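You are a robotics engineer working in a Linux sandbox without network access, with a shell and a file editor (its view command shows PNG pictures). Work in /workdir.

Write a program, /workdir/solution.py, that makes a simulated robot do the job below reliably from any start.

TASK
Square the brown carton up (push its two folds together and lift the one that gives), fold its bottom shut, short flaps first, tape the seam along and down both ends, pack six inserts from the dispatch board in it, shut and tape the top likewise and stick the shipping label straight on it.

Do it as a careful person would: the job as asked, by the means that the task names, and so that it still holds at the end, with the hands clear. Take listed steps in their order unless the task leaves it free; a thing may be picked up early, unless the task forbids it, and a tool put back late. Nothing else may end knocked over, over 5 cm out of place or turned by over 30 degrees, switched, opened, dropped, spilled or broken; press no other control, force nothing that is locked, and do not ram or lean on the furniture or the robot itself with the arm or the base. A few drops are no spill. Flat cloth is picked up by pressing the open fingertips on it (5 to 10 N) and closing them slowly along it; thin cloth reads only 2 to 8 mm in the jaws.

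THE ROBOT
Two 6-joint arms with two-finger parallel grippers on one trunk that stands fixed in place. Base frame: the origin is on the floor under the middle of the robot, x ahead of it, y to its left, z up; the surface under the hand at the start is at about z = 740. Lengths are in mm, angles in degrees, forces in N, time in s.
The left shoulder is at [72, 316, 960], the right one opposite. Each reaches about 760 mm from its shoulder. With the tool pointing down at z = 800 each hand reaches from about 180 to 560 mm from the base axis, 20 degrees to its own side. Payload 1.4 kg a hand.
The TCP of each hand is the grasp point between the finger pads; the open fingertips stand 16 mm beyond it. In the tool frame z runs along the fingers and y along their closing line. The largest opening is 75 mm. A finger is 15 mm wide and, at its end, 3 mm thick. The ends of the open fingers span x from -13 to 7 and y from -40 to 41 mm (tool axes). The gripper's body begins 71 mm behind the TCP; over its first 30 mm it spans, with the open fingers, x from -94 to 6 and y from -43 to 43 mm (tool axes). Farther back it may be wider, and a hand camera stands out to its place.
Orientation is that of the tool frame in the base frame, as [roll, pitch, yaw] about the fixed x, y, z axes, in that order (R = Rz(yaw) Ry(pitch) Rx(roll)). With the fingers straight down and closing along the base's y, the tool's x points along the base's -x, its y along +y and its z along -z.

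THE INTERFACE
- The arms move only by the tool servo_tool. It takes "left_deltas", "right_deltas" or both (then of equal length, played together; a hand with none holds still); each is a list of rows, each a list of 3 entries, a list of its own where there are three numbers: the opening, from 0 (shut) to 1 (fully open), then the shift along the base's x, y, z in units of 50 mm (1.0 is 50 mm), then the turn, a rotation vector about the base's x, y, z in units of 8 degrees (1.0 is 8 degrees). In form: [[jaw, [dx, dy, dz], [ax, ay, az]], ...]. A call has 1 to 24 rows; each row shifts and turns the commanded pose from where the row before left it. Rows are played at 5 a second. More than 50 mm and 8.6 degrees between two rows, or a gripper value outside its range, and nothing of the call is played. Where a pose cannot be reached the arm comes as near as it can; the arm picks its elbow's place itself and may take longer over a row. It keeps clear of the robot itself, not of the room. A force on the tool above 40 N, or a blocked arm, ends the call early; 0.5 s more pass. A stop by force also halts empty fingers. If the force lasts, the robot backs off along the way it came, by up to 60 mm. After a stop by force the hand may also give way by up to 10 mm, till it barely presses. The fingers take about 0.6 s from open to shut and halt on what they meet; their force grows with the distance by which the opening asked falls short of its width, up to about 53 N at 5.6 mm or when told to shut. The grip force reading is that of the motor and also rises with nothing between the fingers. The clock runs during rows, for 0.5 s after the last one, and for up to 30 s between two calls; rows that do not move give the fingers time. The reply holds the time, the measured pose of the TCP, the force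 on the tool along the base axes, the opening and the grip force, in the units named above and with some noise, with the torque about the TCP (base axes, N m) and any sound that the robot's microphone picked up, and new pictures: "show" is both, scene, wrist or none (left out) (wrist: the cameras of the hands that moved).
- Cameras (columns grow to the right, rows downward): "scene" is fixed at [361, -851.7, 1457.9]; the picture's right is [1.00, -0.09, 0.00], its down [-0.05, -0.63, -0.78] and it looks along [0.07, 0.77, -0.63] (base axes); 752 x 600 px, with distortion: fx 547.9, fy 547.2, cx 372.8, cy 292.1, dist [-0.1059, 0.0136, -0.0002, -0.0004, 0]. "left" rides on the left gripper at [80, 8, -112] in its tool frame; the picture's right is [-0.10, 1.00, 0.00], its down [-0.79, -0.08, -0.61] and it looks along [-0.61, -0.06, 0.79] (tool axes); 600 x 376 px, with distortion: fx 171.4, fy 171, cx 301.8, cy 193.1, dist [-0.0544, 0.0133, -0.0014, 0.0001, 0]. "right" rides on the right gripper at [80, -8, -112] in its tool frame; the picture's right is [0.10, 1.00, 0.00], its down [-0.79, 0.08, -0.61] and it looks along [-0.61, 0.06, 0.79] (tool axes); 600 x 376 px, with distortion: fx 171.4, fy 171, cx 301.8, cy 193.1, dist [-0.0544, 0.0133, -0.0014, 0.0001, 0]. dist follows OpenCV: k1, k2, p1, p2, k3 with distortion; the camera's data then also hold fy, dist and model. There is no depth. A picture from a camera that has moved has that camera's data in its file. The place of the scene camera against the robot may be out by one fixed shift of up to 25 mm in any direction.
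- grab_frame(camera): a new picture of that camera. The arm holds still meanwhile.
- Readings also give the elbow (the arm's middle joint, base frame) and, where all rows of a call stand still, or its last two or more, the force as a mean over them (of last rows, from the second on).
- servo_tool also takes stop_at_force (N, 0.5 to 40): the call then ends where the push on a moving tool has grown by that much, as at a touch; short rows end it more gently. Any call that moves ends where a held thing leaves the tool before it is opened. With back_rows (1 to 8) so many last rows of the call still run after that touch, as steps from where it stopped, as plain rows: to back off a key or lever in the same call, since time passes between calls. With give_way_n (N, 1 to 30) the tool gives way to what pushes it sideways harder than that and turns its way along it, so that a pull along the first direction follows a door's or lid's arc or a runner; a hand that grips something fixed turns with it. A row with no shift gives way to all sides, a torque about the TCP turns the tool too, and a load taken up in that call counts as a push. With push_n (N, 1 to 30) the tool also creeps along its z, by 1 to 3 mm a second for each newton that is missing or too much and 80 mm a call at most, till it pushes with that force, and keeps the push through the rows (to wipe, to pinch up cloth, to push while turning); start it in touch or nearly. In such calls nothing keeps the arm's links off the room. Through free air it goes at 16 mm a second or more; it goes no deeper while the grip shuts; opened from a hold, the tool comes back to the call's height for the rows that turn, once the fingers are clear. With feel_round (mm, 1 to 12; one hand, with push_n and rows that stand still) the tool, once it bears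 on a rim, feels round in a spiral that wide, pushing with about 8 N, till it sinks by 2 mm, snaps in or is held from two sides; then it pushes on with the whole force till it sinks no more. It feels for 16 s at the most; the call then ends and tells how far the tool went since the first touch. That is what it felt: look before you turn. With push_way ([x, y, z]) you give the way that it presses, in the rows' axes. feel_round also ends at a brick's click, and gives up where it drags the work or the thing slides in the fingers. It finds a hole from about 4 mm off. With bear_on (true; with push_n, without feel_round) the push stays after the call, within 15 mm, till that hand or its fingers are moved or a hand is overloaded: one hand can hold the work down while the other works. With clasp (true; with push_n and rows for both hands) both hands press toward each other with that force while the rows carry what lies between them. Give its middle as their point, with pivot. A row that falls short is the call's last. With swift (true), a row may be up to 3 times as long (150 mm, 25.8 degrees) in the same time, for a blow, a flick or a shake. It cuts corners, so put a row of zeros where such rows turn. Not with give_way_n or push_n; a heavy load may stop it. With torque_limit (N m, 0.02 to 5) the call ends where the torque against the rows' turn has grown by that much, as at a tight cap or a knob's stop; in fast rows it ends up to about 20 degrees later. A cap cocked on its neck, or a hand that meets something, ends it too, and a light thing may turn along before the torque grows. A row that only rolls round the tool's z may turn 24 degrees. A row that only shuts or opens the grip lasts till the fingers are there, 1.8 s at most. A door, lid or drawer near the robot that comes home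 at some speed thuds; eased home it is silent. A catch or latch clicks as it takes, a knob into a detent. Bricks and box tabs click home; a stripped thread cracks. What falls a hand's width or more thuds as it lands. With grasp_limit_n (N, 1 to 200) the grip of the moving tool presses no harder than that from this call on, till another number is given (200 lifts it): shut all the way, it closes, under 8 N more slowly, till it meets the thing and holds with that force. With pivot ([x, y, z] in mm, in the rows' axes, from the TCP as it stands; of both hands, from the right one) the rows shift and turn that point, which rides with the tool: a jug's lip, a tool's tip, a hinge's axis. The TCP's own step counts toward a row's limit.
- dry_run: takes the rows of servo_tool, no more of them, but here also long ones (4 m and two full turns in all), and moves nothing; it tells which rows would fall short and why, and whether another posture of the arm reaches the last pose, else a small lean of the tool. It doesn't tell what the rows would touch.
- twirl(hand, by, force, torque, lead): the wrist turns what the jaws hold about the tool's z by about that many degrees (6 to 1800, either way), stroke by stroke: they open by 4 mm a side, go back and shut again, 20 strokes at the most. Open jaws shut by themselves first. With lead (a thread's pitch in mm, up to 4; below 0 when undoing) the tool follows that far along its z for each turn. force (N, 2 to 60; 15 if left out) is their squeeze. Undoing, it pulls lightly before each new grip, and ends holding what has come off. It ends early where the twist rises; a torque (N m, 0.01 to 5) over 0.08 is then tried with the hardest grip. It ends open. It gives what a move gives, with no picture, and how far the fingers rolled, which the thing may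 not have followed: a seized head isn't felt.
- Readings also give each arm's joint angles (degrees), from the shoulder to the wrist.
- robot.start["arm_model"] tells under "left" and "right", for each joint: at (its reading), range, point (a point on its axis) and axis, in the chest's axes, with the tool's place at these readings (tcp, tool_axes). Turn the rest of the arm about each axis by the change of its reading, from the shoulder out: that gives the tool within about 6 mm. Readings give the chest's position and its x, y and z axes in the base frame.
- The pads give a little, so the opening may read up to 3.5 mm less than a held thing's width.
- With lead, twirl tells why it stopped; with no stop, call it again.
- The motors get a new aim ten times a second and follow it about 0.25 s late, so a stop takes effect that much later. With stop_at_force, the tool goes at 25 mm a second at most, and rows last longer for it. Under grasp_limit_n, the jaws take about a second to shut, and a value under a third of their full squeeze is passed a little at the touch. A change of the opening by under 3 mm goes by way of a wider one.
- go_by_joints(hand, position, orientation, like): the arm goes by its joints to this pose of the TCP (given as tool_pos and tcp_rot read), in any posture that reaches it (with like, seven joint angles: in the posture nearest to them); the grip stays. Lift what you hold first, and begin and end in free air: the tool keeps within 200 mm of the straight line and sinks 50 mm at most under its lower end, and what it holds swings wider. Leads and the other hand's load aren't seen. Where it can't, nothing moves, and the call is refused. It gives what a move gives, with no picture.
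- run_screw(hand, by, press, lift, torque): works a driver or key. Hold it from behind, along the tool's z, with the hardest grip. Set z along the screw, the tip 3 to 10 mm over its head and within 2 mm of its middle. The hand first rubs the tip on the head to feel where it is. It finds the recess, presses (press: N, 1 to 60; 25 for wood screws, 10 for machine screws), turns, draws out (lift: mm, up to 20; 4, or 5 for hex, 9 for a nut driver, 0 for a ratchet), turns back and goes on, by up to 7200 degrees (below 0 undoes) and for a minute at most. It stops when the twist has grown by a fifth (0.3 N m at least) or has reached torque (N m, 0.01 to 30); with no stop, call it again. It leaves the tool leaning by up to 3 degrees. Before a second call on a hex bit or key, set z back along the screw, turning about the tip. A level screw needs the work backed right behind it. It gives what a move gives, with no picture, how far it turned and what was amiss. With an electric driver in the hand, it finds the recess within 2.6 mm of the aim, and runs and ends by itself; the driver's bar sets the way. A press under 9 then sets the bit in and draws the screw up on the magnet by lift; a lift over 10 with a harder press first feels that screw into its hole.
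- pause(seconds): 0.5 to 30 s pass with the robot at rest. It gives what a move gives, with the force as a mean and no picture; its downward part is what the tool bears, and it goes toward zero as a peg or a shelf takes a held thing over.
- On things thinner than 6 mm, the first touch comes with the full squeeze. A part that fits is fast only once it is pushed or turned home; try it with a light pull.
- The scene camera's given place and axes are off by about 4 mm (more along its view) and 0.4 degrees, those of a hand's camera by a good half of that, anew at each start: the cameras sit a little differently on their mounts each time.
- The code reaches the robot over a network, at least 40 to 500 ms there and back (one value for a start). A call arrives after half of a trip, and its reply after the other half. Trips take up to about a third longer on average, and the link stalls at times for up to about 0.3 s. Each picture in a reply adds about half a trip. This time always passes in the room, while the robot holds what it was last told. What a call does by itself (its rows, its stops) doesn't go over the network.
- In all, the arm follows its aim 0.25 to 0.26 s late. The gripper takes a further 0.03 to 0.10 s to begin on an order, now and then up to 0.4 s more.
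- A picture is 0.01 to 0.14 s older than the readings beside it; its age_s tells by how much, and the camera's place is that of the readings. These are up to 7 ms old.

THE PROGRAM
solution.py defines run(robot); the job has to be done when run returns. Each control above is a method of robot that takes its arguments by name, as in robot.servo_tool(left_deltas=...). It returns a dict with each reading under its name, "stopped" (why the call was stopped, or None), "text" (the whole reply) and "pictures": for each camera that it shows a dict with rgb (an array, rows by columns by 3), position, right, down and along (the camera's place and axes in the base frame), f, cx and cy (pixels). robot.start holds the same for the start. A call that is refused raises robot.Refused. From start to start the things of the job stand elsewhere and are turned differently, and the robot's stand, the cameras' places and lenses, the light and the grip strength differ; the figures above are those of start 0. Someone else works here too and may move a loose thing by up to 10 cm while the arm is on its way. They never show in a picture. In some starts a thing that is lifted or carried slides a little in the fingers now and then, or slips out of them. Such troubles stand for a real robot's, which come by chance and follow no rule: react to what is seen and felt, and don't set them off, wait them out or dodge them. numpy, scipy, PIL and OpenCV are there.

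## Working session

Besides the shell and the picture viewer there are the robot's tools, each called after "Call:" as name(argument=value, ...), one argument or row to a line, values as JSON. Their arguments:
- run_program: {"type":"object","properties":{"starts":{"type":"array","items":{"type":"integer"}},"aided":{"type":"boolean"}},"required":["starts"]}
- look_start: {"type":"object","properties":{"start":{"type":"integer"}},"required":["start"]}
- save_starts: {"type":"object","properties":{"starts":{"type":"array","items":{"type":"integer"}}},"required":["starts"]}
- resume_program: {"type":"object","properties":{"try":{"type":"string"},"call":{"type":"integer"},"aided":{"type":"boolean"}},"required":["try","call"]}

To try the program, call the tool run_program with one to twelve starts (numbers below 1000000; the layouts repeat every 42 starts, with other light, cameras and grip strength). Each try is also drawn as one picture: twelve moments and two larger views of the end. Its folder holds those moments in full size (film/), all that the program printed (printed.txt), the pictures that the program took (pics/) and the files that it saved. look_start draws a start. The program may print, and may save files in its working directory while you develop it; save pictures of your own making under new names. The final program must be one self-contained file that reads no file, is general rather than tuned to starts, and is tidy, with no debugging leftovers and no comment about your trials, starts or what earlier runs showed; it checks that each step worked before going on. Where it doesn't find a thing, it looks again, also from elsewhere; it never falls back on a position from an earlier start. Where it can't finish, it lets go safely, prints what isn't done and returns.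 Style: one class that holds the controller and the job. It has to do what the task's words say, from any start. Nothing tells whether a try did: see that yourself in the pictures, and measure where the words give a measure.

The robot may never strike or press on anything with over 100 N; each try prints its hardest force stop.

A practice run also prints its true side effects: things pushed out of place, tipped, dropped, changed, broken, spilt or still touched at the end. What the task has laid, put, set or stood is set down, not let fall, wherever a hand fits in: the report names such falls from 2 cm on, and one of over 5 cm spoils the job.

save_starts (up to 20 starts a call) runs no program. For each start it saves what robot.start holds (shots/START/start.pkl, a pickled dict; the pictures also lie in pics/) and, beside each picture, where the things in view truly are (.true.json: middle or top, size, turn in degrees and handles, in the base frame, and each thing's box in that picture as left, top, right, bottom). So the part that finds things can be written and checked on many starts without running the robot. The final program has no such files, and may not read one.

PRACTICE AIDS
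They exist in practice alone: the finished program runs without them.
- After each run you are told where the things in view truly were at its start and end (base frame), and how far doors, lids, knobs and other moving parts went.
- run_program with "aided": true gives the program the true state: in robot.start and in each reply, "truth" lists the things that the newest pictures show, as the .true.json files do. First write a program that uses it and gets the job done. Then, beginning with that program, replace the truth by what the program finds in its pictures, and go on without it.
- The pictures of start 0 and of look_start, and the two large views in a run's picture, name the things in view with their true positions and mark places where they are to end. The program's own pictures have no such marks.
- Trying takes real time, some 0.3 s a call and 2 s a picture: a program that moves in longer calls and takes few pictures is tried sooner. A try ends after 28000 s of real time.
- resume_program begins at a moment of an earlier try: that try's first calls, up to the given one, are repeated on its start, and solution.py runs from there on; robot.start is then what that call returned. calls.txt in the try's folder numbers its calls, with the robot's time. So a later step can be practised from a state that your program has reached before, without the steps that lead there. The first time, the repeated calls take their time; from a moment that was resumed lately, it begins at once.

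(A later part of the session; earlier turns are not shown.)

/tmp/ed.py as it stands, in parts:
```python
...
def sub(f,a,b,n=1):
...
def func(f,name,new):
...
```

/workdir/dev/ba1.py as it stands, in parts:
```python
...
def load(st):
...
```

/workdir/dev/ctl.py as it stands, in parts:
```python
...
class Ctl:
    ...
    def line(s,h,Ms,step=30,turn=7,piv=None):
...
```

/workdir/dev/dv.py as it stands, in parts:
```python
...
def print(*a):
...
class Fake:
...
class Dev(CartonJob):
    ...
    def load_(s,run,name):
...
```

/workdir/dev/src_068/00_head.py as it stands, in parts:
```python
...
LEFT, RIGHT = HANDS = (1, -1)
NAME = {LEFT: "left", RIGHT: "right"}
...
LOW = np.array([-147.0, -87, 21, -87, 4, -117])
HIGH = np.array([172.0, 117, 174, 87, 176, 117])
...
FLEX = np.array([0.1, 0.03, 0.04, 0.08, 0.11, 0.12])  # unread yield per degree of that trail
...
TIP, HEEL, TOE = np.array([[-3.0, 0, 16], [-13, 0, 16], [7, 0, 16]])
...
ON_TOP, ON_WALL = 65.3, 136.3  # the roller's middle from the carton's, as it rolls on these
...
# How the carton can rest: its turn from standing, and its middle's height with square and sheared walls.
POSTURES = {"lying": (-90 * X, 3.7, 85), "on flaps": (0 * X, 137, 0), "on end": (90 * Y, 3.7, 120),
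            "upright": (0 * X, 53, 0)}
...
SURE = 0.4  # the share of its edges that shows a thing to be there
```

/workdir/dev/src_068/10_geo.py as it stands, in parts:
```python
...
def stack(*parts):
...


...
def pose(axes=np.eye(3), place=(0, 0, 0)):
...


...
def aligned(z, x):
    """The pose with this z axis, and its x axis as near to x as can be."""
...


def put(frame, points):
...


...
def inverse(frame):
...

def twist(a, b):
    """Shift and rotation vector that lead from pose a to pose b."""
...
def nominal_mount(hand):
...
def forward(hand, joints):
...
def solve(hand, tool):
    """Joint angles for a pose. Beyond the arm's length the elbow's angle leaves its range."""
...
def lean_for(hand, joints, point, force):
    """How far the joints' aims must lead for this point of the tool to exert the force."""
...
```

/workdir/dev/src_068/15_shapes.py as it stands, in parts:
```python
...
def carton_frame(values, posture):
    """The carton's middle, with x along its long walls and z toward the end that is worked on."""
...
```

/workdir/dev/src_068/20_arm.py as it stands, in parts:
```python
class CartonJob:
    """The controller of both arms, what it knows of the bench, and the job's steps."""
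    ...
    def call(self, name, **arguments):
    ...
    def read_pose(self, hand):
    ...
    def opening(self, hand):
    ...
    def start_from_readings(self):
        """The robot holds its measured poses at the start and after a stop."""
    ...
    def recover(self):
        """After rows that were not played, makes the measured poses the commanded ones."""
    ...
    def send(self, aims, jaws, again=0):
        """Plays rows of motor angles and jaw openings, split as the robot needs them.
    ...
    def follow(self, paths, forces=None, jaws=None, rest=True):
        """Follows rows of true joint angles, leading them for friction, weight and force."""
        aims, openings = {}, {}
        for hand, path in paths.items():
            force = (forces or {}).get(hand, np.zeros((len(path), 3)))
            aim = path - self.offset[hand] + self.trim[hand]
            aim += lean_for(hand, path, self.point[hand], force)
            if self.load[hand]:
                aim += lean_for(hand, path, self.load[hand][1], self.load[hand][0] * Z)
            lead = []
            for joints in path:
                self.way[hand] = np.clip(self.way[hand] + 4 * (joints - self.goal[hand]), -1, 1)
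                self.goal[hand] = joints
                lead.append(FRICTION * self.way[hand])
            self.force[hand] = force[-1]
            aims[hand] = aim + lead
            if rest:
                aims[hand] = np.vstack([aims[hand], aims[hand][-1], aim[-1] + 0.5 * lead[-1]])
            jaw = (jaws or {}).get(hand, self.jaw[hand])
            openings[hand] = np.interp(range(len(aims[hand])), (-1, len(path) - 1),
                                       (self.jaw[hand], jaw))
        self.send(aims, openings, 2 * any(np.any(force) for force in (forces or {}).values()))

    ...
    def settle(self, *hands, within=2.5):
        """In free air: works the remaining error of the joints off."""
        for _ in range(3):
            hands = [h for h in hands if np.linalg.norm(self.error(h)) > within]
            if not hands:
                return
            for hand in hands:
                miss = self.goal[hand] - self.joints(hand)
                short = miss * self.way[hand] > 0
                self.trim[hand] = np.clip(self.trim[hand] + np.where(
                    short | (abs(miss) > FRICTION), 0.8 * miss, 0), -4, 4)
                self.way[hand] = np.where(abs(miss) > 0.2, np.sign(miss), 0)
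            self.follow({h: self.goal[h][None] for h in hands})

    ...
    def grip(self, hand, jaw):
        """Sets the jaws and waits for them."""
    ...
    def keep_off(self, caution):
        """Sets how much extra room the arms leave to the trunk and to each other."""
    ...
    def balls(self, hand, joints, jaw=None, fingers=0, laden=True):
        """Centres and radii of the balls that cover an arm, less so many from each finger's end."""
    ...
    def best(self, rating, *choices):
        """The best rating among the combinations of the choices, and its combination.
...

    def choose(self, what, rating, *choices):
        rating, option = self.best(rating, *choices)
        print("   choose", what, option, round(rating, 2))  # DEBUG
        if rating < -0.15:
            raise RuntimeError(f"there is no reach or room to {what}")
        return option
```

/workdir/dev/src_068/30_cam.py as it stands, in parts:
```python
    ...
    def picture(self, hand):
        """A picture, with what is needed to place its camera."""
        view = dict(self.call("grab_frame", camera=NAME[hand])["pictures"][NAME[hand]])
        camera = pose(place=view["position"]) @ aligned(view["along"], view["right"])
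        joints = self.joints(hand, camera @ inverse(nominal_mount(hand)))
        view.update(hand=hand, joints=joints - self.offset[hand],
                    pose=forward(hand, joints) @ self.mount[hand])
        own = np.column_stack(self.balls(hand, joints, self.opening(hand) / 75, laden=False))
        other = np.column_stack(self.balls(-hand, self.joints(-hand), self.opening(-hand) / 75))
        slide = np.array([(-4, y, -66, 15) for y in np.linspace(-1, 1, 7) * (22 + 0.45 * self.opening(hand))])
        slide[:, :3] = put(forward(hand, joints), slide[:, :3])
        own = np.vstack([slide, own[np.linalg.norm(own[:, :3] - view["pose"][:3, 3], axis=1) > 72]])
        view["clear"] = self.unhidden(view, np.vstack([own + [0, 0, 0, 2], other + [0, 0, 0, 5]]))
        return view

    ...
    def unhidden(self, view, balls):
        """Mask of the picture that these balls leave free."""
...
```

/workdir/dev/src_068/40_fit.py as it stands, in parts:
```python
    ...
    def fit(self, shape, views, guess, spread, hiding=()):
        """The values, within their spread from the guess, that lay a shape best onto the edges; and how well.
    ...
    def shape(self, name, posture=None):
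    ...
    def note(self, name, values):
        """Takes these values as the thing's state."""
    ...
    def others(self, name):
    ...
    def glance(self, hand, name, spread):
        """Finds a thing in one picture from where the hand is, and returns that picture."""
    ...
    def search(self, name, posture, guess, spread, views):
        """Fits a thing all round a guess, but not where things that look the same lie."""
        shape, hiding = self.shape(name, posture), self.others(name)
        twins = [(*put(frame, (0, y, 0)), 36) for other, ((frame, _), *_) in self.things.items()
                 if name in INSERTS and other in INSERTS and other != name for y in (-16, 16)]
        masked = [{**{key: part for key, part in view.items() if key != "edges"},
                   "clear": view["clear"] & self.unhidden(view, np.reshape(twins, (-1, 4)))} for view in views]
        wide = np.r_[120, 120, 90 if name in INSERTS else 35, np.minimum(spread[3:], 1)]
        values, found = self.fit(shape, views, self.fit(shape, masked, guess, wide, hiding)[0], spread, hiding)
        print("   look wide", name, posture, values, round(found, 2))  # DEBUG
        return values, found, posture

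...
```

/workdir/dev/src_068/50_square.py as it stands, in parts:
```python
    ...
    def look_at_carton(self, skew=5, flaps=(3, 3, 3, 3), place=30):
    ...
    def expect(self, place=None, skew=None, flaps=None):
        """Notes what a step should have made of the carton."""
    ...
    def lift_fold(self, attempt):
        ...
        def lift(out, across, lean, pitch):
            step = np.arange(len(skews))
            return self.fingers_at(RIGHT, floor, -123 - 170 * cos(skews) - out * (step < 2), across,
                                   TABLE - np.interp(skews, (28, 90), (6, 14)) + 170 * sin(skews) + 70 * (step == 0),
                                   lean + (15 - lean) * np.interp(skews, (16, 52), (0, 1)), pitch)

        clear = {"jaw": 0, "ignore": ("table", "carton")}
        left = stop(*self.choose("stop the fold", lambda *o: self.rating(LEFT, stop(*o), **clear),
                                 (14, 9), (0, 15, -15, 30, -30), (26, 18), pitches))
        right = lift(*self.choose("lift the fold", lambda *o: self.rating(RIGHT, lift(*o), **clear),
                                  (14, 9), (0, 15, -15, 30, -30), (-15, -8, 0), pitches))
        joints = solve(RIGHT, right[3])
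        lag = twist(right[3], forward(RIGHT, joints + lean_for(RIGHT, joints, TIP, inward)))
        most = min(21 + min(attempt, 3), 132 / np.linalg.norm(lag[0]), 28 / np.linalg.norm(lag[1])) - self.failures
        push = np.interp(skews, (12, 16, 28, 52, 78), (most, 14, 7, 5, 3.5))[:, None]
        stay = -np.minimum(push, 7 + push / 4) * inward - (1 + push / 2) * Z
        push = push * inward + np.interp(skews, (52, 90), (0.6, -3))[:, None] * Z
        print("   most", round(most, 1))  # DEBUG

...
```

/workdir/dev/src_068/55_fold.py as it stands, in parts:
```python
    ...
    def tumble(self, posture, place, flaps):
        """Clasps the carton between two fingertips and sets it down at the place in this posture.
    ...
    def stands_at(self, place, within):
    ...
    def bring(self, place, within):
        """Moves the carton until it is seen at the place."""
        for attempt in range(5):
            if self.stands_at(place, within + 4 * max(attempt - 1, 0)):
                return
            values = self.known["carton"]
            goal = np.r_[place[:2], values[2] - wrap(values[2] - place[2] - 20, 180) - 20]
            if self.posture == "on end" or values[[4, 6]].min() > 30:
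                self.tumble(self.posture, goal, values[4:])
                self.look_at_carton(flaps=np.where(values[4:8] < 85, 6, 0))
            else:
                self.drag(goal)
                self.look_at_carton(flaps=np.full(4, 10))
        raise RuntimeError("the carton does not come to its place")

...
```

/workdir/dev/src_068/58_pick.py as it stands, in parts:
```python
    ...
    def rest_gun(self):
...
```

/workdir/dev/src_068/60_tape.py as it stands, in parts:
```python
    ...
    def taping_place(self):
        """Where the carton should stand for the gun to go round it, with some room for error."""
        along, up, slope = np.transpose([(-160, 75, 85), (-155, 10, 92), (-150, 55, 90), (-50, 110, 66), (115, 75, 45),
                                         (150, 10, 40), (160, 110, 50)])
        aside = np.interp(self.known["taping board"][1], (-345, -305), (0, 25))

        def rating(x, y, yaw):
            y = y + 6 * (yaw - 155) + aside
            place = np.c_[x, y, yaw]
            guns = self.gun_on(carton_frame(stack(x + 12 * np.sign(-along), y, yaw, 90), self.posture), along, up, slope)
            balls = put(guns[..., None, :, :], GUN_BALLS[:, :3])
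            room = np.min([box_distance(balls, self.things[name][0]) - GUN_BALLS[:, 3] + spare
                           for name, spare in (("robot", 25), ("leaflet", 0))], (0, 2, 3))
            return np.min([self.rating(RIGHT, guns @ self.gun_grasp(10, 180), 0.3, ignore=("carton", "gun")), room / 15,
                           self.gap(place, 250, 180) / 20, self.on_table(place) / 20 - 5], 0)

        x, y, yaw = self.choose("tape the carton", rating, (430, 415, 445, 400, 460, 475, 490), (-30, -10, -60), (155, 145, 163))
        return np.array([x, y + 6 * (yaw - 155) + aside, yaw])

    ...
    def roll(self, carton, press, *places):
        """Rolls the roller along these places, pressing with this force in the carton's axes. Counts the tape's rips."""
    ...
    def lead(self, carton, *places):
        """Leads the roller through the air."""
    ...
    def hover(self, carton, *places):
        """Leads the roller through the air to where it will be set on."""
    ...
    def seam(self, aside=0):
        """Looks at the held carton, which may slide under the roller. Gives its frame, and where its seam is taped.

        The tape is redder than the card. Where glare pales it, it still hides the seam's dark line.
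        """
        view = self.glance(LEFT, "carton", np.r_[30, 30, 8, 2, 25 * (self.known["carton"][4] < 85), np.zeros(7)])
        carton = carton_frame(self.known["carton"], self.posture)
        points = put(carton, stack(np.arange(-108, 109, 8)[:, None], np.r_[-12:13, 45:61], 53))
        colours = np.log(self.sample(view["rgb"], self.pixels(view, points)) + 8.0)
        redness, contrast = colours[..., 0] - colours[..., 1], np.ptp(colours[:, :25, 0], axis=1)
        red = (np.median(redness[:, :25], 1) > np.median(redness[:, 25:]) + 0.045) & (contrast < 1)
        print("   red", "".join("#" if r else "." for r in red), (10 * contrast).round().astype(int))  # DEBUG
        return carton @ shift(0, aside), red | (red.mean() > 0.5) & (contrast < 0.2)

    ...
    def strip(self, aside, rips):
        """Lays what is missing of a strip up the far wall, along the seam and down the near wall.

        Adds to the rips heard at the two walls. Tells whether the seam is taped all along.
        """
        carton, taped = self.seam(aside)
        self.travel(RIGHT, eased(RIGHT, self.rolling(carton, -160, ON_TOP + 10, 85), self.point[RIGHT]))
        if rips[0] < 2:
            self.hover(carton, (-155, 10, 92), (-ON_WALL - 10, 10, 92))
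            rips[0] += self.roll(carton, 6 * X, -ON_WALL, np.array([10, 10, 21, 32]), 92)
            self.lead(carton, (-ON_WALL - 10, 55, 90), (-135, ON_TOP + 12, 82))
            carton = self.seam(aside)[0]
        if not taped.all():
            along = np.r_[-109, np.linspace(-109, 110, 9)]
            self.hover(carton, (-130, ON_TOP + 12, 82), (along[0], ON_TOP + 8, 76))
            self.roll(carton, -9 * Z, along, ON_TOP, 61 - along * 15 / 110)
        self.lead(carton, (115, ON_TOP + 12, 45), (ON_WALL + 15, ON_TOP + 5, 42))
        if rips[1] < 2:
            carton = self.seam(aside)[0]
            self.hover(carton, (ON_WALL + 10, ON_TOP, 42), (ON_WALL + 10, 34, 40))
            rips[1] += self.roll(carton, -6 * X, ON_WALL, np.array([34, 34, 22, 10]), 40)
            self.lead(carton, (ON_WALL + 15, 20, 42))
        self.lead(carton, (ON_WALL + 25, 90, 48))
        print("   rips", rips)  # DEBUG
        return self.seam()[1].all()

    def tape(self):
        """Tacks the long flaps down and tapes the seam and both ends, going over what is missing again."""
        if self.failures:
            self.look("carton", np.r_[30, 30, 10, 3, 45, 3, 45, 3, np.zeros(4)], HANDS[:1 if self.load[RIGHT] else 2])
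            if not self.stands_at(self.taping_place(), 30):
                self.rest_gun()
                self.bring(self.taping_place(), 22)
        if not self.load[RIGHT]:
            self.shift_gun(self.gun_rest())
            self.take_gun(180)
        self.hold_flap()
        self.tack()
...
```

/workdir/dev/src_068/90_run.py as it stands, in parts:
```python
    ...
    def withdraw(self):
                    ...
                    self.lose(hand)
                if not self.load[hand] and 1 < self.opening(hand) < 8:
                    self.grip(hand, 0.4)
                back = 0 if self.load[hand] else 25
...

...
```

```bash
cd /workdir; cat > /tmp/e1.py <<'EOF'
import sys; sys.path.insert(0,'/tmp')
from ed import *
func('20_arm.py','send','''    def send(self, aims, jaws, pressing=False, again=2):
        """Plays rows of motor angles and jaw openings, split as the robot needs them.

        Friction alone can stop a call. Hands that are meant to press, or are near their aims, then go on again.
        """
        rows, sources, count = {h: [] for h in aims}, [], len(next(iter(aims.values())))
        for i in range(count):
            ends = {h: forward(h, np.clip(aims[h][i], LOW, HIGH)) for h in aims}
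            steps = {h: twist(self.command[h], ends[h]) for h in aims}
            parts = 1 + int(max(max(np.linalg.norm(d) / 49, np.linalg.norm(r) / 8.5)
                                for d, r in steps.values()))
            sources += parts * [i]
            for hand, (d, r) in steps.items():
                self.command[hand], self.jaw[hand] = ends[hand], float(jaws[hand][i])
                rows[hand] += parts * [[self.jaw[hand], (d / 50 / parts).tolist(),
                                        (r / 8 / parts).tolist()]]
        for first in range(0, len(sources), 24):
            self.call("servo_tool", **{NAME[h] + "_deltas": rows[h][first:first + 24] for h in rows})
            row = re.search(r"row (\\d+).*(blocked|limit)", self.reading["stopped"] or "")
            if row and again:
                done = sources[min(first + int(row[1]), len(sources)) - 1]
                lag = max(np.linalg.norm(twist(self.read_pose(h), forward(h, aims[h][done]))[0]) for h in aims)
                if pressing or lag < 90:
                    rest = {h: np.tile(solve(h, self.command[h]), (count - done, 1)) for h in HANDS}
                    for hand in aims:
                        relief = 0 if pressing else 0.5 * self.trim[hand]
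                        rest[hand], self.trim[hand] = aims[hand][done:] - relief, self.trim[hand] - relief
                    self.command = {h: self.read_pose(h) for h in HANDS}
                    return self.send(rest, {h: [self.jaw[h]] * (count - done) for h in HANDS}, pressing, again - 1)
            if self.reading["stopped"]:
                self.start_from_readings()
                raise RuntimeError(f"the arm was stopped: {self.reading['stopped']}")
            if "approached as far as" in self.reading["text"]:
                self.recover()
                self.keep_off(self.caution + 10)
                raise RuntimeError("the arm fell short of its way")
''')
sub('20_arm.py','self.send(aims, openings, 2 * any(np.any(force) for force in (forces or {}).values()))','self.send(aims, openings, any(np.any(force) for force in (forces or {}).values()))')
sub('20_arm.py','0.8 * miss, 0), -4, 4)','0.8 * miss, 0), -3, 3)')
sub('20_arm.py','''    def choose(self, what, rating, *choices):''','''    def choose(self, what, rating, *choices, least=-0.15):''')
sub('20_arm.py','if rating < -0.15:','if rating < least:')
sub('90_run.py','''                if not self.load[hand] and 1 < self.opening(hand) < 8:
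                    self.grip(hand, 0.4)''','''                if not self.load[hand] and self.opening(hand) < 8:
                    self.grip(hand, 0.4 if self.opening(hand) > 1 else 0.15)''')
# bring
sub('55_fold.py','''                self.tumble(self.posture, goal, values[4:])
                self.look_at_carton(flaps=np.where(values[4:8] < 85, 6, 0))''','''                self.tumble(self.posture, goal + [0, 0, bool(attempt) * np.clip(0.6 * (goal[2] - values[2]), -10, 10)], values[4:])
                self.expect(goal)
                self.look_at_carton(flaps=np.where(values[4:8] < 85, 6, 0), place=45)''')
sub('55_fold.py','"""Moves the carton until it is seen at the place."""','"""Moves the carton until it is seen at the place. Clasped, it turns less than the hands do."""')
# taping place
sub('60_tape.py','''x, y, yaw = self.choose("tape the carton", rating, (430, 415, 445, 400, 460, 475, 490), (-30, -10, -60), (155, 145, 163))''',
'''x, y, yaw = self.best(rating, (430, 415, 445, 400, 460, 475, 490), (-30, -10, -60), (155, 145, 163))[1]''')
sub('60_tape.py','''            if not self.stands_at(self.taping_place(), 30):
                self.rest_gun()
                self.bring(self.taping_place(), 22)''','''            place = self.taping_place()
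            if not self.stands_at(place, 30):
                self.rest_gun()
                self.bring(place, 22)''')
EOF
python3 /tmp/e1.py; cat /tmp/ed.py | head -30; cat dev/all.py; grep -n -E "glance" runs/068_start122/log.txt | tail -6 | cut -c1-60; grep -E "^\[[0-9]+\]" runs/068_start122/log.txt | tail -3 | cut -c1-100; grep -n "grab_frame" runs/068_start122/calls.txt | tail -30 | tr '\n' ' '; ls runs/068_start122/pics | grep left.png | tail -12 | tr '\n' ' '; ls runs/068_start122/*.pkl
```

```text
import re
def sub(f,a,b,n=1):
    p=f'/workdir/dev/src/{f}'; s=open(p).read()
    assert s.count(a)>=1,(f,a[:60]); assert n==0 or s.count(a)==n,(f,a[:60],s.count(a)); open(p,'w').write(s.replace(a,b))
def func(f,name,new):
    p=f'/workdir/dev/src/{f}'; s=open(p).read()
    m=re.search(r'(?ms)^    (@staticmethod\n    )?def '+name+r'\(.*?(?=^    (def |@|# ---)|\Z)',s); assert m,name
    end=m.end()==len(s)
    open(p,'w').write(s[:m.start()]+new.strip('\n')+('\n' if end else '\n\n' if new.strip() else '')+s[m.end():])
"""runs solution.py's steps on the fake robot in all layouts; prints the worst ratings"""
import os; os.environ["OMP_NUM_THREADS"]=os.environ["OPENBLAS_NUM_THREADS"]="1"
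import sys,io; sys.path.insert(0,'/workdir'); sys.path.insert(0,'/workdir/dev')
import dv; from dv import *
from multiprocessing import Pool
steps=sys.argv[1]; thr=float(sys.argv[2]); ns=list(map(int,sys.argv[3:])) or range(42)
def one(n):
    dv._f=io.StringIO(); c=Dev(Fake(n)); c.tour(); c.survey(None); err=''
    try: exec(steps,globals(),{'c':c})
    except Exception as e: err=' !! '+str(e)+' @'+'>'.join(f'{f.name}:{f.lineno}' for f in traceback.extract_tb(e.__traceback__)[2:5])
    L=[re.sub(' +',' ',l.replace('choose','')) for l in dv._f.getvalue().split('\n') if l.startswith('   choose') and float(l.split()[-1])<thr or os.environ.get('SHOW','@') in l]
    return f'{n}: '+'; '.join(dict.fromkeys(L))+err if L or err else ''
seen={}
with Pool(2) as p:
    for r in p.imap(one,ns):
        k=r.split(":",1)[-1]; seen[k]=seen.get(k,0)+1
        if r and seen[k]<3: builtins.print(r,flush=True)
builtins.print({k[:40]:v for k,v in seen.items() if v>2})
248:   glance carton [ 459.3 -100.2  143.    90.6   92.5   9
251:   glance carton [458.8 -99.8 143.   89.8  90.   90.   9
258:   glance carton [458.8 -99.6 142.9  89.9  90.   90.   9
271:   glance carton [ 460.9 -101.3  143.1   91.5   90.    9
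277:   glance carton [473.8 -80.4 142.7  89.6  90.   90.   9
280:   glance carton [473.8 -80.4 142.7  89.6  90.   90.   9
[813] want[ 33. 365.  56.] read[ 33. 363.  57.] true[ 94. 438. 127.] a146 F[0. 0. 0.] o22 [460.4 -97
[813] at t=1738 | l p[402.9  48.5 953.9] e[ 1.5 -2.3  1.7] F[0. 0. 0.] o0 | r p[ 215.8 -367.7  849.6
[814] want[ 33. 365.  56.] read[ 33. 363.  57.] true[ 94. 438. 127.] a146 F[0. 0. 0.] o22 [460.4 -97
676:676 1483.8 s grab_frame 693:693 1513.8 s grab_frame 695:695 1517.3 s grab_frame 698:698 1524.2 s grab_frame 702:702 1530.8 s grab_frame 707:707 1539.5 s grab_frame 709:709 1544.2 s grab_frame 714:714 1556.2 s grab_frame 724:724 1574.9 s grab_frame 725:725 1575.8 s grab_frame 728:728 1581.0 s grab_frame 736:736 1591.2 s grab_frame 741:741 1598.4 s grab_frame 755:755 1617.6 s grab_frame 758:758 1622.1 s grab_frame 767:767 1634.3 s grab_frame 768:768 1635.1 s grab_frame 774:774 1650.5 s grab_frame 789:789 1668.8 s grab_frame 795:795 1693.5 s grab_frame 796:796 1694.6 s grab_frame 801:801 1708.4 s grab_frame 802:802 1709.7 s grab_frame 807:807 1723.1 s grab_frame 808:808 1724.4 s grab_frame 813:813 1738.0 s grab_frame 814:814 1739.4 s grab_frame 822:822 1760.5 s grab_frame 829:829 1778.0 s grab_frame 845:845 1812.0 s grab_frame 767_left.png 769_left.png 785_left.png 786_left.png 797_left.png 816_left.png 829_left.png 830_left.png 857_left.png 863_left.png 869_left.png 875_left.png runs/068_start122/s00.pkl
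runs/068_start122/s01.pkl
runs/068_start122/s02.pkl
runs/068_start122/s03.pkl
runs/068_start122/s04.pkl
runs/068_start122/s05.pkl
runs/068_start122/s06.pkl
runs/068_start122/s07.pkl
runs/068_start122/s08.pkl
runs/068_start122/s09.pkl
```

```bash
cd /workdir; cat > /tmp/e2.py <<'EOF'
import sys; sys.path.insert(0,'/tmp')
from ed import *
func('40_fit.py','glance','')
sub('40_fit.py','''        masked = [{**{key: part for key, part in view.items() if key != "edges"},
                   "clear": view["clear"] & self.unhidden(view, np.reshape(twins, (-1, 4)))} for view in views]
''','''        masked = [self.masked(view, twins) for view in views]
''')
sub('30_cam.py','''    @staticmethod
    def grid(''','''    def masked(self, view, balls):
        """The picture without what these balls cover."""
        return {**{key: part for key, part in view.items() if key != "edges"},
                "clear": view["clear"] & self.unhidden(view, np.reshape(balls, (-1, 4)))}

    @staticmethod
    def grid(''')
sub('60_tape.py','''        The tape is redder than the card. Where glare pales it, it still hides the seam's dark line.
        """
        view = self.glance(LEFT, "carton", np.r_[30, 30, 8, 2, 25 * (self.known["carton"][4] < 85), np.zeros(7)])
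        carton = carton_frame(self.known["carton"], self.posture)
''','''        The tape's edges would pass for the seam, so they are masked while the carton is found.
        The tape is redder than the card. Where glare pales it, it still hides the seam's dark line.
        """
        view, before = self.picture(LEFT), self.known["carton"]
        band = put(carton_frame(before, self.posture), stack(np.arange(-80, 81, 16), 0, 53)) if before[4] > 85 else []
        values, found = self.fit(self.shape("carton"), [self.masked(view, [(*point, 27) for point in band])], before,
                                 np.r_[30, 30, 8, 2, 25 * (before[4] < 85), np.zeros(7)], self.others("carton"))
        print("   glance", values, round(found, 2))  # DEBUG
        if found < 0.55 * SURE:
            raise RuntimeError("the carton has gone from its place")
        self.note("carton", values)
        carton = carton_frame(values, self.posture)
''')
EOF
python3 /tmp/e2.py; bash dev/build; cat > /tmp/g1.py <<'EOF'
import sys,json,glob; sys.path.insert(0,'/workdir'); sys.path.insert(0,'/workdir/dev')
from dv import *
from PIL import Image
st=sys.argv[1]; run='068_start'+st
log=open(f'/workdir/runs/{run}/log.txt').read()
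G=[(np.array(m[1].split(),float),float(m[2])) for m in re.finditer(r'glance carton \[([^\]]*)\] ([\d.]+)',log)]
c=Dev(Fake(0)); c.load_(run,'s08' if len(glob.glob(f'/workdir/runs/{run}/s08.pkl')) else 's04'); c.fake=False
files=sorted(glob.glob(f'/workdir/runs/{run}/pics/*_left.json'),key=lambda f:int(re.findall(r'(\d+)_left',f)[0]))
J=[json.load(open(f)) for f in files]
# pictures of the holding hand: runs of nearly equal camera places
idx=[i for i in range(len(J)) if any(0<=k<len(J) and np.linalg.norm(np.subtract(J[i]['position'],J[k]['position']))<22 for k in(i-1,i+1)) and J[i]['along'][2]>-0.5 and J[i]['position'][2]<1150]
print(len(G),len(idx),[re.findall(r'(\d+)_left',files[i])[0] for i in idx])
if len(idx)==len(G):
  for n,i in enumerate(idx):
    if n==0 or G[n-1][0][4]<85 or np.linalg.norm(G[n][0][:2]-G[n-1][0][:2])>40 or (G[n][0][8]!=G[n-1][0][8]): continue
    v=dict(J[i]); v['rgb']=np.array(Image.open(files[i][:-4]+'png'))[...,:3]; h=LEFT
    cam=pose(place=v['position'])@aligned(v['along'],v['right']); q=solve(h,cam@inverse(nominal_mount(h)))+c.offset[h]
    q=q-FLEX*lean_for(h,q,TIP,-16*Z)
    v['pose']=forward(h,q)@c.mount[h]; own=np.column_stack(c.balls(h,q,0,laden=False)); own=own[np.linalg.norm(own[:,:3]-v['pose'][:3,3],axis=1)>72]; v['clear']=c.unhidden(v,own+[0,0,0,2])
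    c.posture='upright' if G[n][0][8]>45 else 'on flaps'; b=G[n-1][0].copy(); b[4]=90
    if st=='122' and b[0]>470: b[:2]=460.9,-101.3
    band=put(carton_frame(b,c.posture),stack(np.arange(-80,81,16),0,53)); sp=np.r_[30,30,8,2,np.zeros(8)]
    a=CartonJob.fit(c,c.shape('carton'),[c.masked(v,[])],b,sp); m=CartonJob.fit(c,c.shape('carton'),[c.masked(v,[(*p,27) for p in band])],b,sp)
    print(G[n][0][:4],G[n][1],'| plain',a[0][:4],round(a[1],2),'| masked',m[0][:4],round(m[1],2))
EOF
python3 /tmp/g1.py 122 & python3 /tmp/g1.py 94 > /tmp/o94; wait; cat /tmp/o94
```

```text
17 4 ['139', '154', '869', '875']
21 8 ['135', '150', '167', '171', '186', '190', '495', '499']
```

```bash
cd /workdir; python3 - <<'EOF'
import json,glob,re,numpy as np
run='068_start122'
calls=[l.split() for l in open(f'runs/{run}/calls.txt')]
files=sorted(glob.glob(f'runs/{run}/pics/*.json'),key=lambda f:int(re.findall(r'(\d+)_',f.split('/')[-1])[0]))
print(len([c for c in calls if c[3]=='grab_frame']),len(files))
for f in [f for f in files if 'left' in f and 'true' not in f][-14:]:
    j=json.load(open(f)); print(f.split('/')[-1],j['position'],j['along'])
EOF
```

```text
139 142
736_left.json [445.0, 12.3, 1073.5] [0.0938, -0.1557, -0.9833]
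753_left.json [435.2, 64.9, 1081.3] [0.3735, -0.2447, -0.8948]
767_left.json [441.4, 5.0, 1068.2] [0.1022, -0.1626, -0.9814]
769_left.json [438.8, -1.7, 992.8] [0.0762, -0.1376, -0.9876]
785_left.json [438.8, -1.7, 992.9] [0.0756, -0.1374, -0.9877]
786_left.json [438.8, -1.8, 992.9] [0.0756, -0.1374, -0.9877]
797_left.json [438.8, -1.8, 992.8] [0.0754, -0.1373, -0.9877]
816_left.json [438.8, -1.8, 992.8] [0.0753, -0.1372, -0.9877]
829_left.json [438.9, -1.9, 992.8] [0.0753, -0.1372, -0.9877]
830_left.json [438.9, -1.9, 992.8] [0.0752, -0.1372, -0.9877]
857_left.json [317.6, 150.6, 1037.3] [0.6246, -0.761, -0.1754]
863_left.json [327.1, 139.1, 1014.4] [0.6969, -0.6959, -0.1734]
869_left.json [294.7, 132.1, 1017.5] [0.7655, -0.5996, -0.2334]
875_left.json [305.1, 135.0, 1014.6] [0.7544, -0.5949, -0.2773]
```

```bash
cd /workdir; sed -i "s/<22 for k in(i-1,i+1)) and J\[i\]\['along'\]\[2\]>-0.5 and J\[i\]\['position'\]\[2\]<1150/<8 for k in(i-1,i+1)) and J[i]['along'][2]<-0.93 and J[i]['position'][2]<1095/" /tmp/g1.py; sed -i "s/files=sorted(glob.glob(f'\/workdir\/runs\/{run}\/pics\/\*_left.json')/files=sorted(glob.glob(f'\/workdir\/runs\/{run}\/pics\/*[0-9]_left.json')/" /tmp/g1.py;  python3 /tmp/g1.py 122 & python3 /tmp/g1.py 94 > /tmp/o94; wait; cat /tmp/o94
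```

```text
17 17 ['326', '344', '345', '358', '376', '389', '390', '404', '406', '419', '769', '785', '786', '797', '816', '829', '830']
[ 403.6 -109.6  142.8   89.3] 0.47 | plain [ 406.4 -111.9  142.5   87.3] 0.43 | masked [ 403.  -112.4  143.6   88.3] 0.38
[ 388.  -109.   136.5   88.9] 0.48 | plain [ 389.2 -109.5  135.9   88.9] 0.43 | masked [ 387.5 -110.6  137.1   88.7] 0.39
[ 390.1 -111.2  136.9   86.9] 0.37 | plain [ 389.5 -112.5  137.3   87. ] 0.31 | masked [ 390.2 -111.6  135.9   87.2] 0.32
[ 390.2 -111.2  137.1   86.2] 0.37 | plain [ 390.8 -113.4  137.5   86.5] 0.31 | masked [ 389.9 -112.3  137.6   86.3] 0.37
[ 390.2 -110.9  137.2   86.3] 0.36 | plain [ 391.8 -114.7  137.5   85.1] 0.32 | masked [ 390.1 -112.2  137.6   86.3] 0.37
[ 378.2 -106.   134.1   86. ] 0.36 | plain [ 380.7 -109.9  134.6   85.8] 0.32 | masked [ 378.2 -107.8  134.6   87.1] 0.35
[ 378.9 -106.6  134.3   86.2] 0.37 | plain [ 380.6 -110.1  134.3   85.9] 0.33 | masked [ 377.3 -106.1  134.4   85.3] 0.37
[ 379.3 -106.9  134.4   86.2] 0.36 | plain [ 380.7 -110.1  134.7   86. ] 0.32 | masked [ 381.  -110.3  134.7   85.8] 0.37
[458.8 -99.8 143.   89.8] 0.46 | plain [ 458.4 -100.6  142.9   89.9] 0.46 | masked [ 458.6 -100.9  142.9   90. ] 0.42
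[458.8 -99.6 142.9  89.9] 0.44 | plain [ 458.7 -100.6  142.8   90.1] 0.45 | masked [ 458.5 -100.7  143.1   90. ] 0.4
[ 460.9 -101.3  143.1   91.5] 0.29 | plain [ 458.5 -100.9  143.    89.9] 0.3 | masked [ 458.6 -100.7  142.9   89.9] 0.39
[473.8 -80.4 142.7  89.6] 0.32 | plain [ 458.4 -100.8  143.1   89.8] 0.31 | masked [ 458.4 -100.7  143.    89.8] 0.4
[473.8 -80.4 142.7  89.6] 0.32 | plain [473.6 -81.1 142.6  90. ] 0.31 | masked [ 458.5 -100.7  143.    89.7] 0.4
21 21 ['331', '349', '350', '365', '383', '396', '397', '401', '415', '416', '421', '433', '434', '438', '452', '782', '798', '799', '814', '833', '844']
[457.7 -28.1 156.4  87.9] 0.55 | plain [456.9 -29.  156.3  88.9] 0.51 | masked [456.6 -29.5 156.6  88.6] 0.51
[457.2 -28.  156.3  88.4] 0.54 | plain [457.1 -28.9 156.3  88.7] 0.49 | masked [456.7 -29.6 156.6  88.5] 0.49
[458.  -29.  156.6  87. ] 0.4 | plain [457.  -29.9 156.5  88.5] 0.36 | masked [457.2 -29.9 156.5  88.6] 0.46
[469.3 -29.3 160.3  86.8] 0.41 | plain [468.4 -30.4 160.6  87. ] 0.39 | masked [468.5 -30.4 160.5  86.8] 0.49
[469.3 -29.3 160.4  86.6] 0.41 | plain [468.5 -30.4 160.5  86.8] 0.39 | masked [468.3 -30.3 160.5  86.7] 0.48
[469.  -29.1 160.3  86.8] 0.43 | plain [468.  -30.2 160.5  86.8] 0.41 | masked [467.9 -30.2 160.4  87. ] 0.52
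[469.2 -29.3 160.3  86.8] 0.41 | plain [467.9 -30.6 160.6  86.7] 0.4 | masked [467.9 -30.2 160.4  87.1] 0.5
[469.2 -29.3 160.3  86.9] 0.43 | plain [468.7 -30.5 160.4  86.6] 0.41 | masked [468.2 -30.3 160.5  86.7] 0.51
[469.2 -29.2 160.1  86.6] 0.42 | plain [468.2 -30.3 160.2  86.7] 0.4 | masked [468.2 -30.4 160.3  86.6] 0.52
[474.  -29.6 161.7  86.8] 0.43 | plain [472.8 -30.6 161.8  86.9] 0.42 | masked [472.9 -30.5 161.9  87. ] 0.54
[473.9 -29.5 161.7  87. ] 0.43 | plain [472.8 -30.6 161.8  87. ] 0.42 | masked [472.7 -30.5 161.9  86.8] 0.53
[473.9 -29.5 161.7  86.9] 0.44 | plain [472.8 -30.7 161.8  87. ] 0.43 | masked [472.5 -30.7 161.8  87.1] 0.53
[473.8 -29.5 161.6  86.9] 0.46 | plain [472.7 -30.4 161.7  87. ] 0.45 | masked [472.8 -30.6 161.8  87. ] 0.54
[496.4 -11.8 155.3  91.4] 0.53 | plain [496.  -12.7 155.6  91.7] 0.48 | masked [495.8 -13.2 156.1  91.3] 0.47
[496.5 -11.9 155.3  91. ] 0.52 | plain [495.6 -12.5 155.6  91.4] 0.48 | masked [495.4 -13.3 156.1  91.1] 0.46
[497.3 -12.9 155.7  90.1] 0.38 | plain [497.8 -14.1 155.9  90.5] 0.33 | masked [496.4 -13.7 155.9  90. ] 0.4
[496.2 -12.4 155.7  90.4] 0.39 | plain [495.3 -13.  156.3  90.4] 0.36 | masked [496.6 -13.3 156.1  90.3] 0.41
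```

```bash
cd /workdir; cat > /tmp/e3.py <<'EOF'
import sys; sys.path.insert(0,'/tmp')
from ed import *
sub('60_tape.py','''            self.hover(carton, (-155, 10, 92), (-ON_WALL - 10, 10, 92))
            rips[0] += self.roll(carton, 6 * X, -ON_WALL, np.array([10, 10, 21, 32]), 92)''',
'''            self.hover(carton, (-155, 8, 92), (-ON_WALL - 10, 8, 92))
            rips[0] += self.roll(carton, 6 * X, -ON_WALL, np.array([8, 8, 18, 28, 38]), 92)''')
sub('60_tape.py','''            carton = self.seam(aside)[0]
            self.hover(carton, (ON_WALL + 10, ON_TOP, 42), (ON_WALL + 10, 34, 40))
            rips[1] += self.roll(carton, -6 * X, ON_WALL, np.array([34, 34, 22, 10]), 40)
            self.lead(carton, (ON_WALL + 15, 20, 42))''','''            carton, up = self.seam(aside - 8)[0], np.array([37, 37, 26, 15, 4, 4, 16, 28, 40])
            self.hover(carton, (ON_WALL + 10, ON_TOP, 42), (ON_WALL + 10, up[0], 40))
            rips[1] += self.roll(carton, -6 * X, ON_WALL, up, 38 + up / 18)
            self.lead(carton, (ON_WALL + 15, up[-1], 42))''')
sub('60_tape.py','(150, 10, 40), (160, 110, 50)','(150, 6, 39), (160, 110, 50)')
sub('50_square.py','''(14, 9), (0, 15, -15, 30, -30), (26, 18), pitches))''','''(14, 9, 5), (0, 15, -15, 30, -30), (26, 18), pitches, least=-0.6))''')
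sub('50_square.py','''(14, 9), (0, 15, -15, 30, -30), (-15, -8, 0), pitches))''','''(14, 9, 5), (0, 15, -15, 30, -30), (-15, -8, 0), pitches, least=-0.6))''')
EOF
python3 /tmp/e3.py; bash dev/build; for s in 125 86 101; do grep -E "shove|the fold|look carton|found (carton|taping|dispatch)" runs/068_start$s/log.txt | head -12 | cut -c1-110; echo; done; cat /tmp/t5.py
```

```text
   found carton [500.3 -71.7  93.5   2.2] 0.46
   found taping board [ 535.2 -423.7  -90.2] 0.43
   found dispatch board [540.8 326.3  40. ] 0.51
   look carton [500.7 -74.5  93.5   2.2   0.    0.    0.    0.    0.    0.    0.    0. ] 0.49
   shove [500.7 -74.5  93.5] [453.7 -71.6  89.7] -0.822318502865528 9.674110906722092
   look carton [456.8 -72.9  91.    2.2   0.    0.    0.    0.    0.    0.    0.    0. ] 0.37
   choose stop the fold [14.  0. 26.  0.] 1.05
   choose lift the fold [ 14.   0. -15. -20.] -0.26
FAIL square the carton up square_up:1184>lift_fold:1098>choose:634 there is no reach or room to lift the fold
Trying to square the carton up: there is no reach or room to lift the fold.
   look carton [458.2 -71.8  90.4   2.2   0.    0.    0.    0.    0.    0.    0.    0. ] 0.51
   choose stop the fold [14.  0. 26.  0.] 1.05

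   found carton [ 332.3 -155.6   90.5    2.2] 0.45
   found taping board [ 403.2 -505.7  -89.7] 0.42
   found dispatch board [447.7 251.5  24.7] 0.52
   look carton [ 329.6 -155.7   89.9    2.2    0.     0.     0.     0.     0.     0.     0.     0. ] 0.47
   shove [ 329.6 -155.7   89.9] [ 378.3 -149.9   90.2] 6.52617095624565 11.66427117345025
   look carton [ 382.5 -162.    91.9    2.2    0.     0.     0.     0.     0.     0.     0.     0. ] 0.43
   shove [ 382.5 -162.    91.9] [ 385.1 -149.1   90.1] -1.6573752317794685 12.172863937526515
   look carton [ 387.5 -153.8   87.6    2.2    0.     0.     0.     0.     0.     0.     0.     0. ] 0.42
   choose stop the fold [ 14.   0.  26. -20.] 1.06
   choose lift the fold [  9.   0. -15.   0.] -0.16
FAIL square the carton up square_up:1184>lift_fold:1098>choose:634 there is no reach or room to lift the fold
Trying to square the carton up: there is no reach or room to lift the fold.

   found carton [ 473.1 -114.9   87.2    2.2] 0.45
   found taping board [ 480.5 -460.3  -95.2] 0.43
   found dispatch board [500.8 297.  -33.5] 0.54
   look carton [ 473.  -117.5   87.2    2.2    0.     0.     0.     0.     0.     0.     0.     0. ] 0.48
   shove [ 473.  -117.5   87.2] [ 441.2 -101.8   87.5] -3.0000000000001137 7.583521875641168
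   look carton [ 447.6 -103.8   86.3    2.2    0.     0.     0.     0.     0.     0.     0.     0. ] 0.37
   choose stop the fold [  9.  30.  26. -30.] 1.04
   choose lift the fold [ 14. -15. -15.  10.] -0.21
FAIL square the carton up square_up:1184>lift_fold:1098>choose:634 there is no reach or room to lift the fold
Trying to square the carton up: there is no reach or room to lift the fold.
   look carton [ 449.4 -103.4   86.7    2.2    0.     0.     0.     0.     0.     0.     0.     0. ] 0.49
   choose stop the fold [ 14.  30.  18. -30.] 0.98

import sys; sys.path.insert(0,'/workdir/dev')
from dv import *
c=Dev(Fake(int(sys.argv[1]))); c.run(); print(c.n, c.reading['t'])
```

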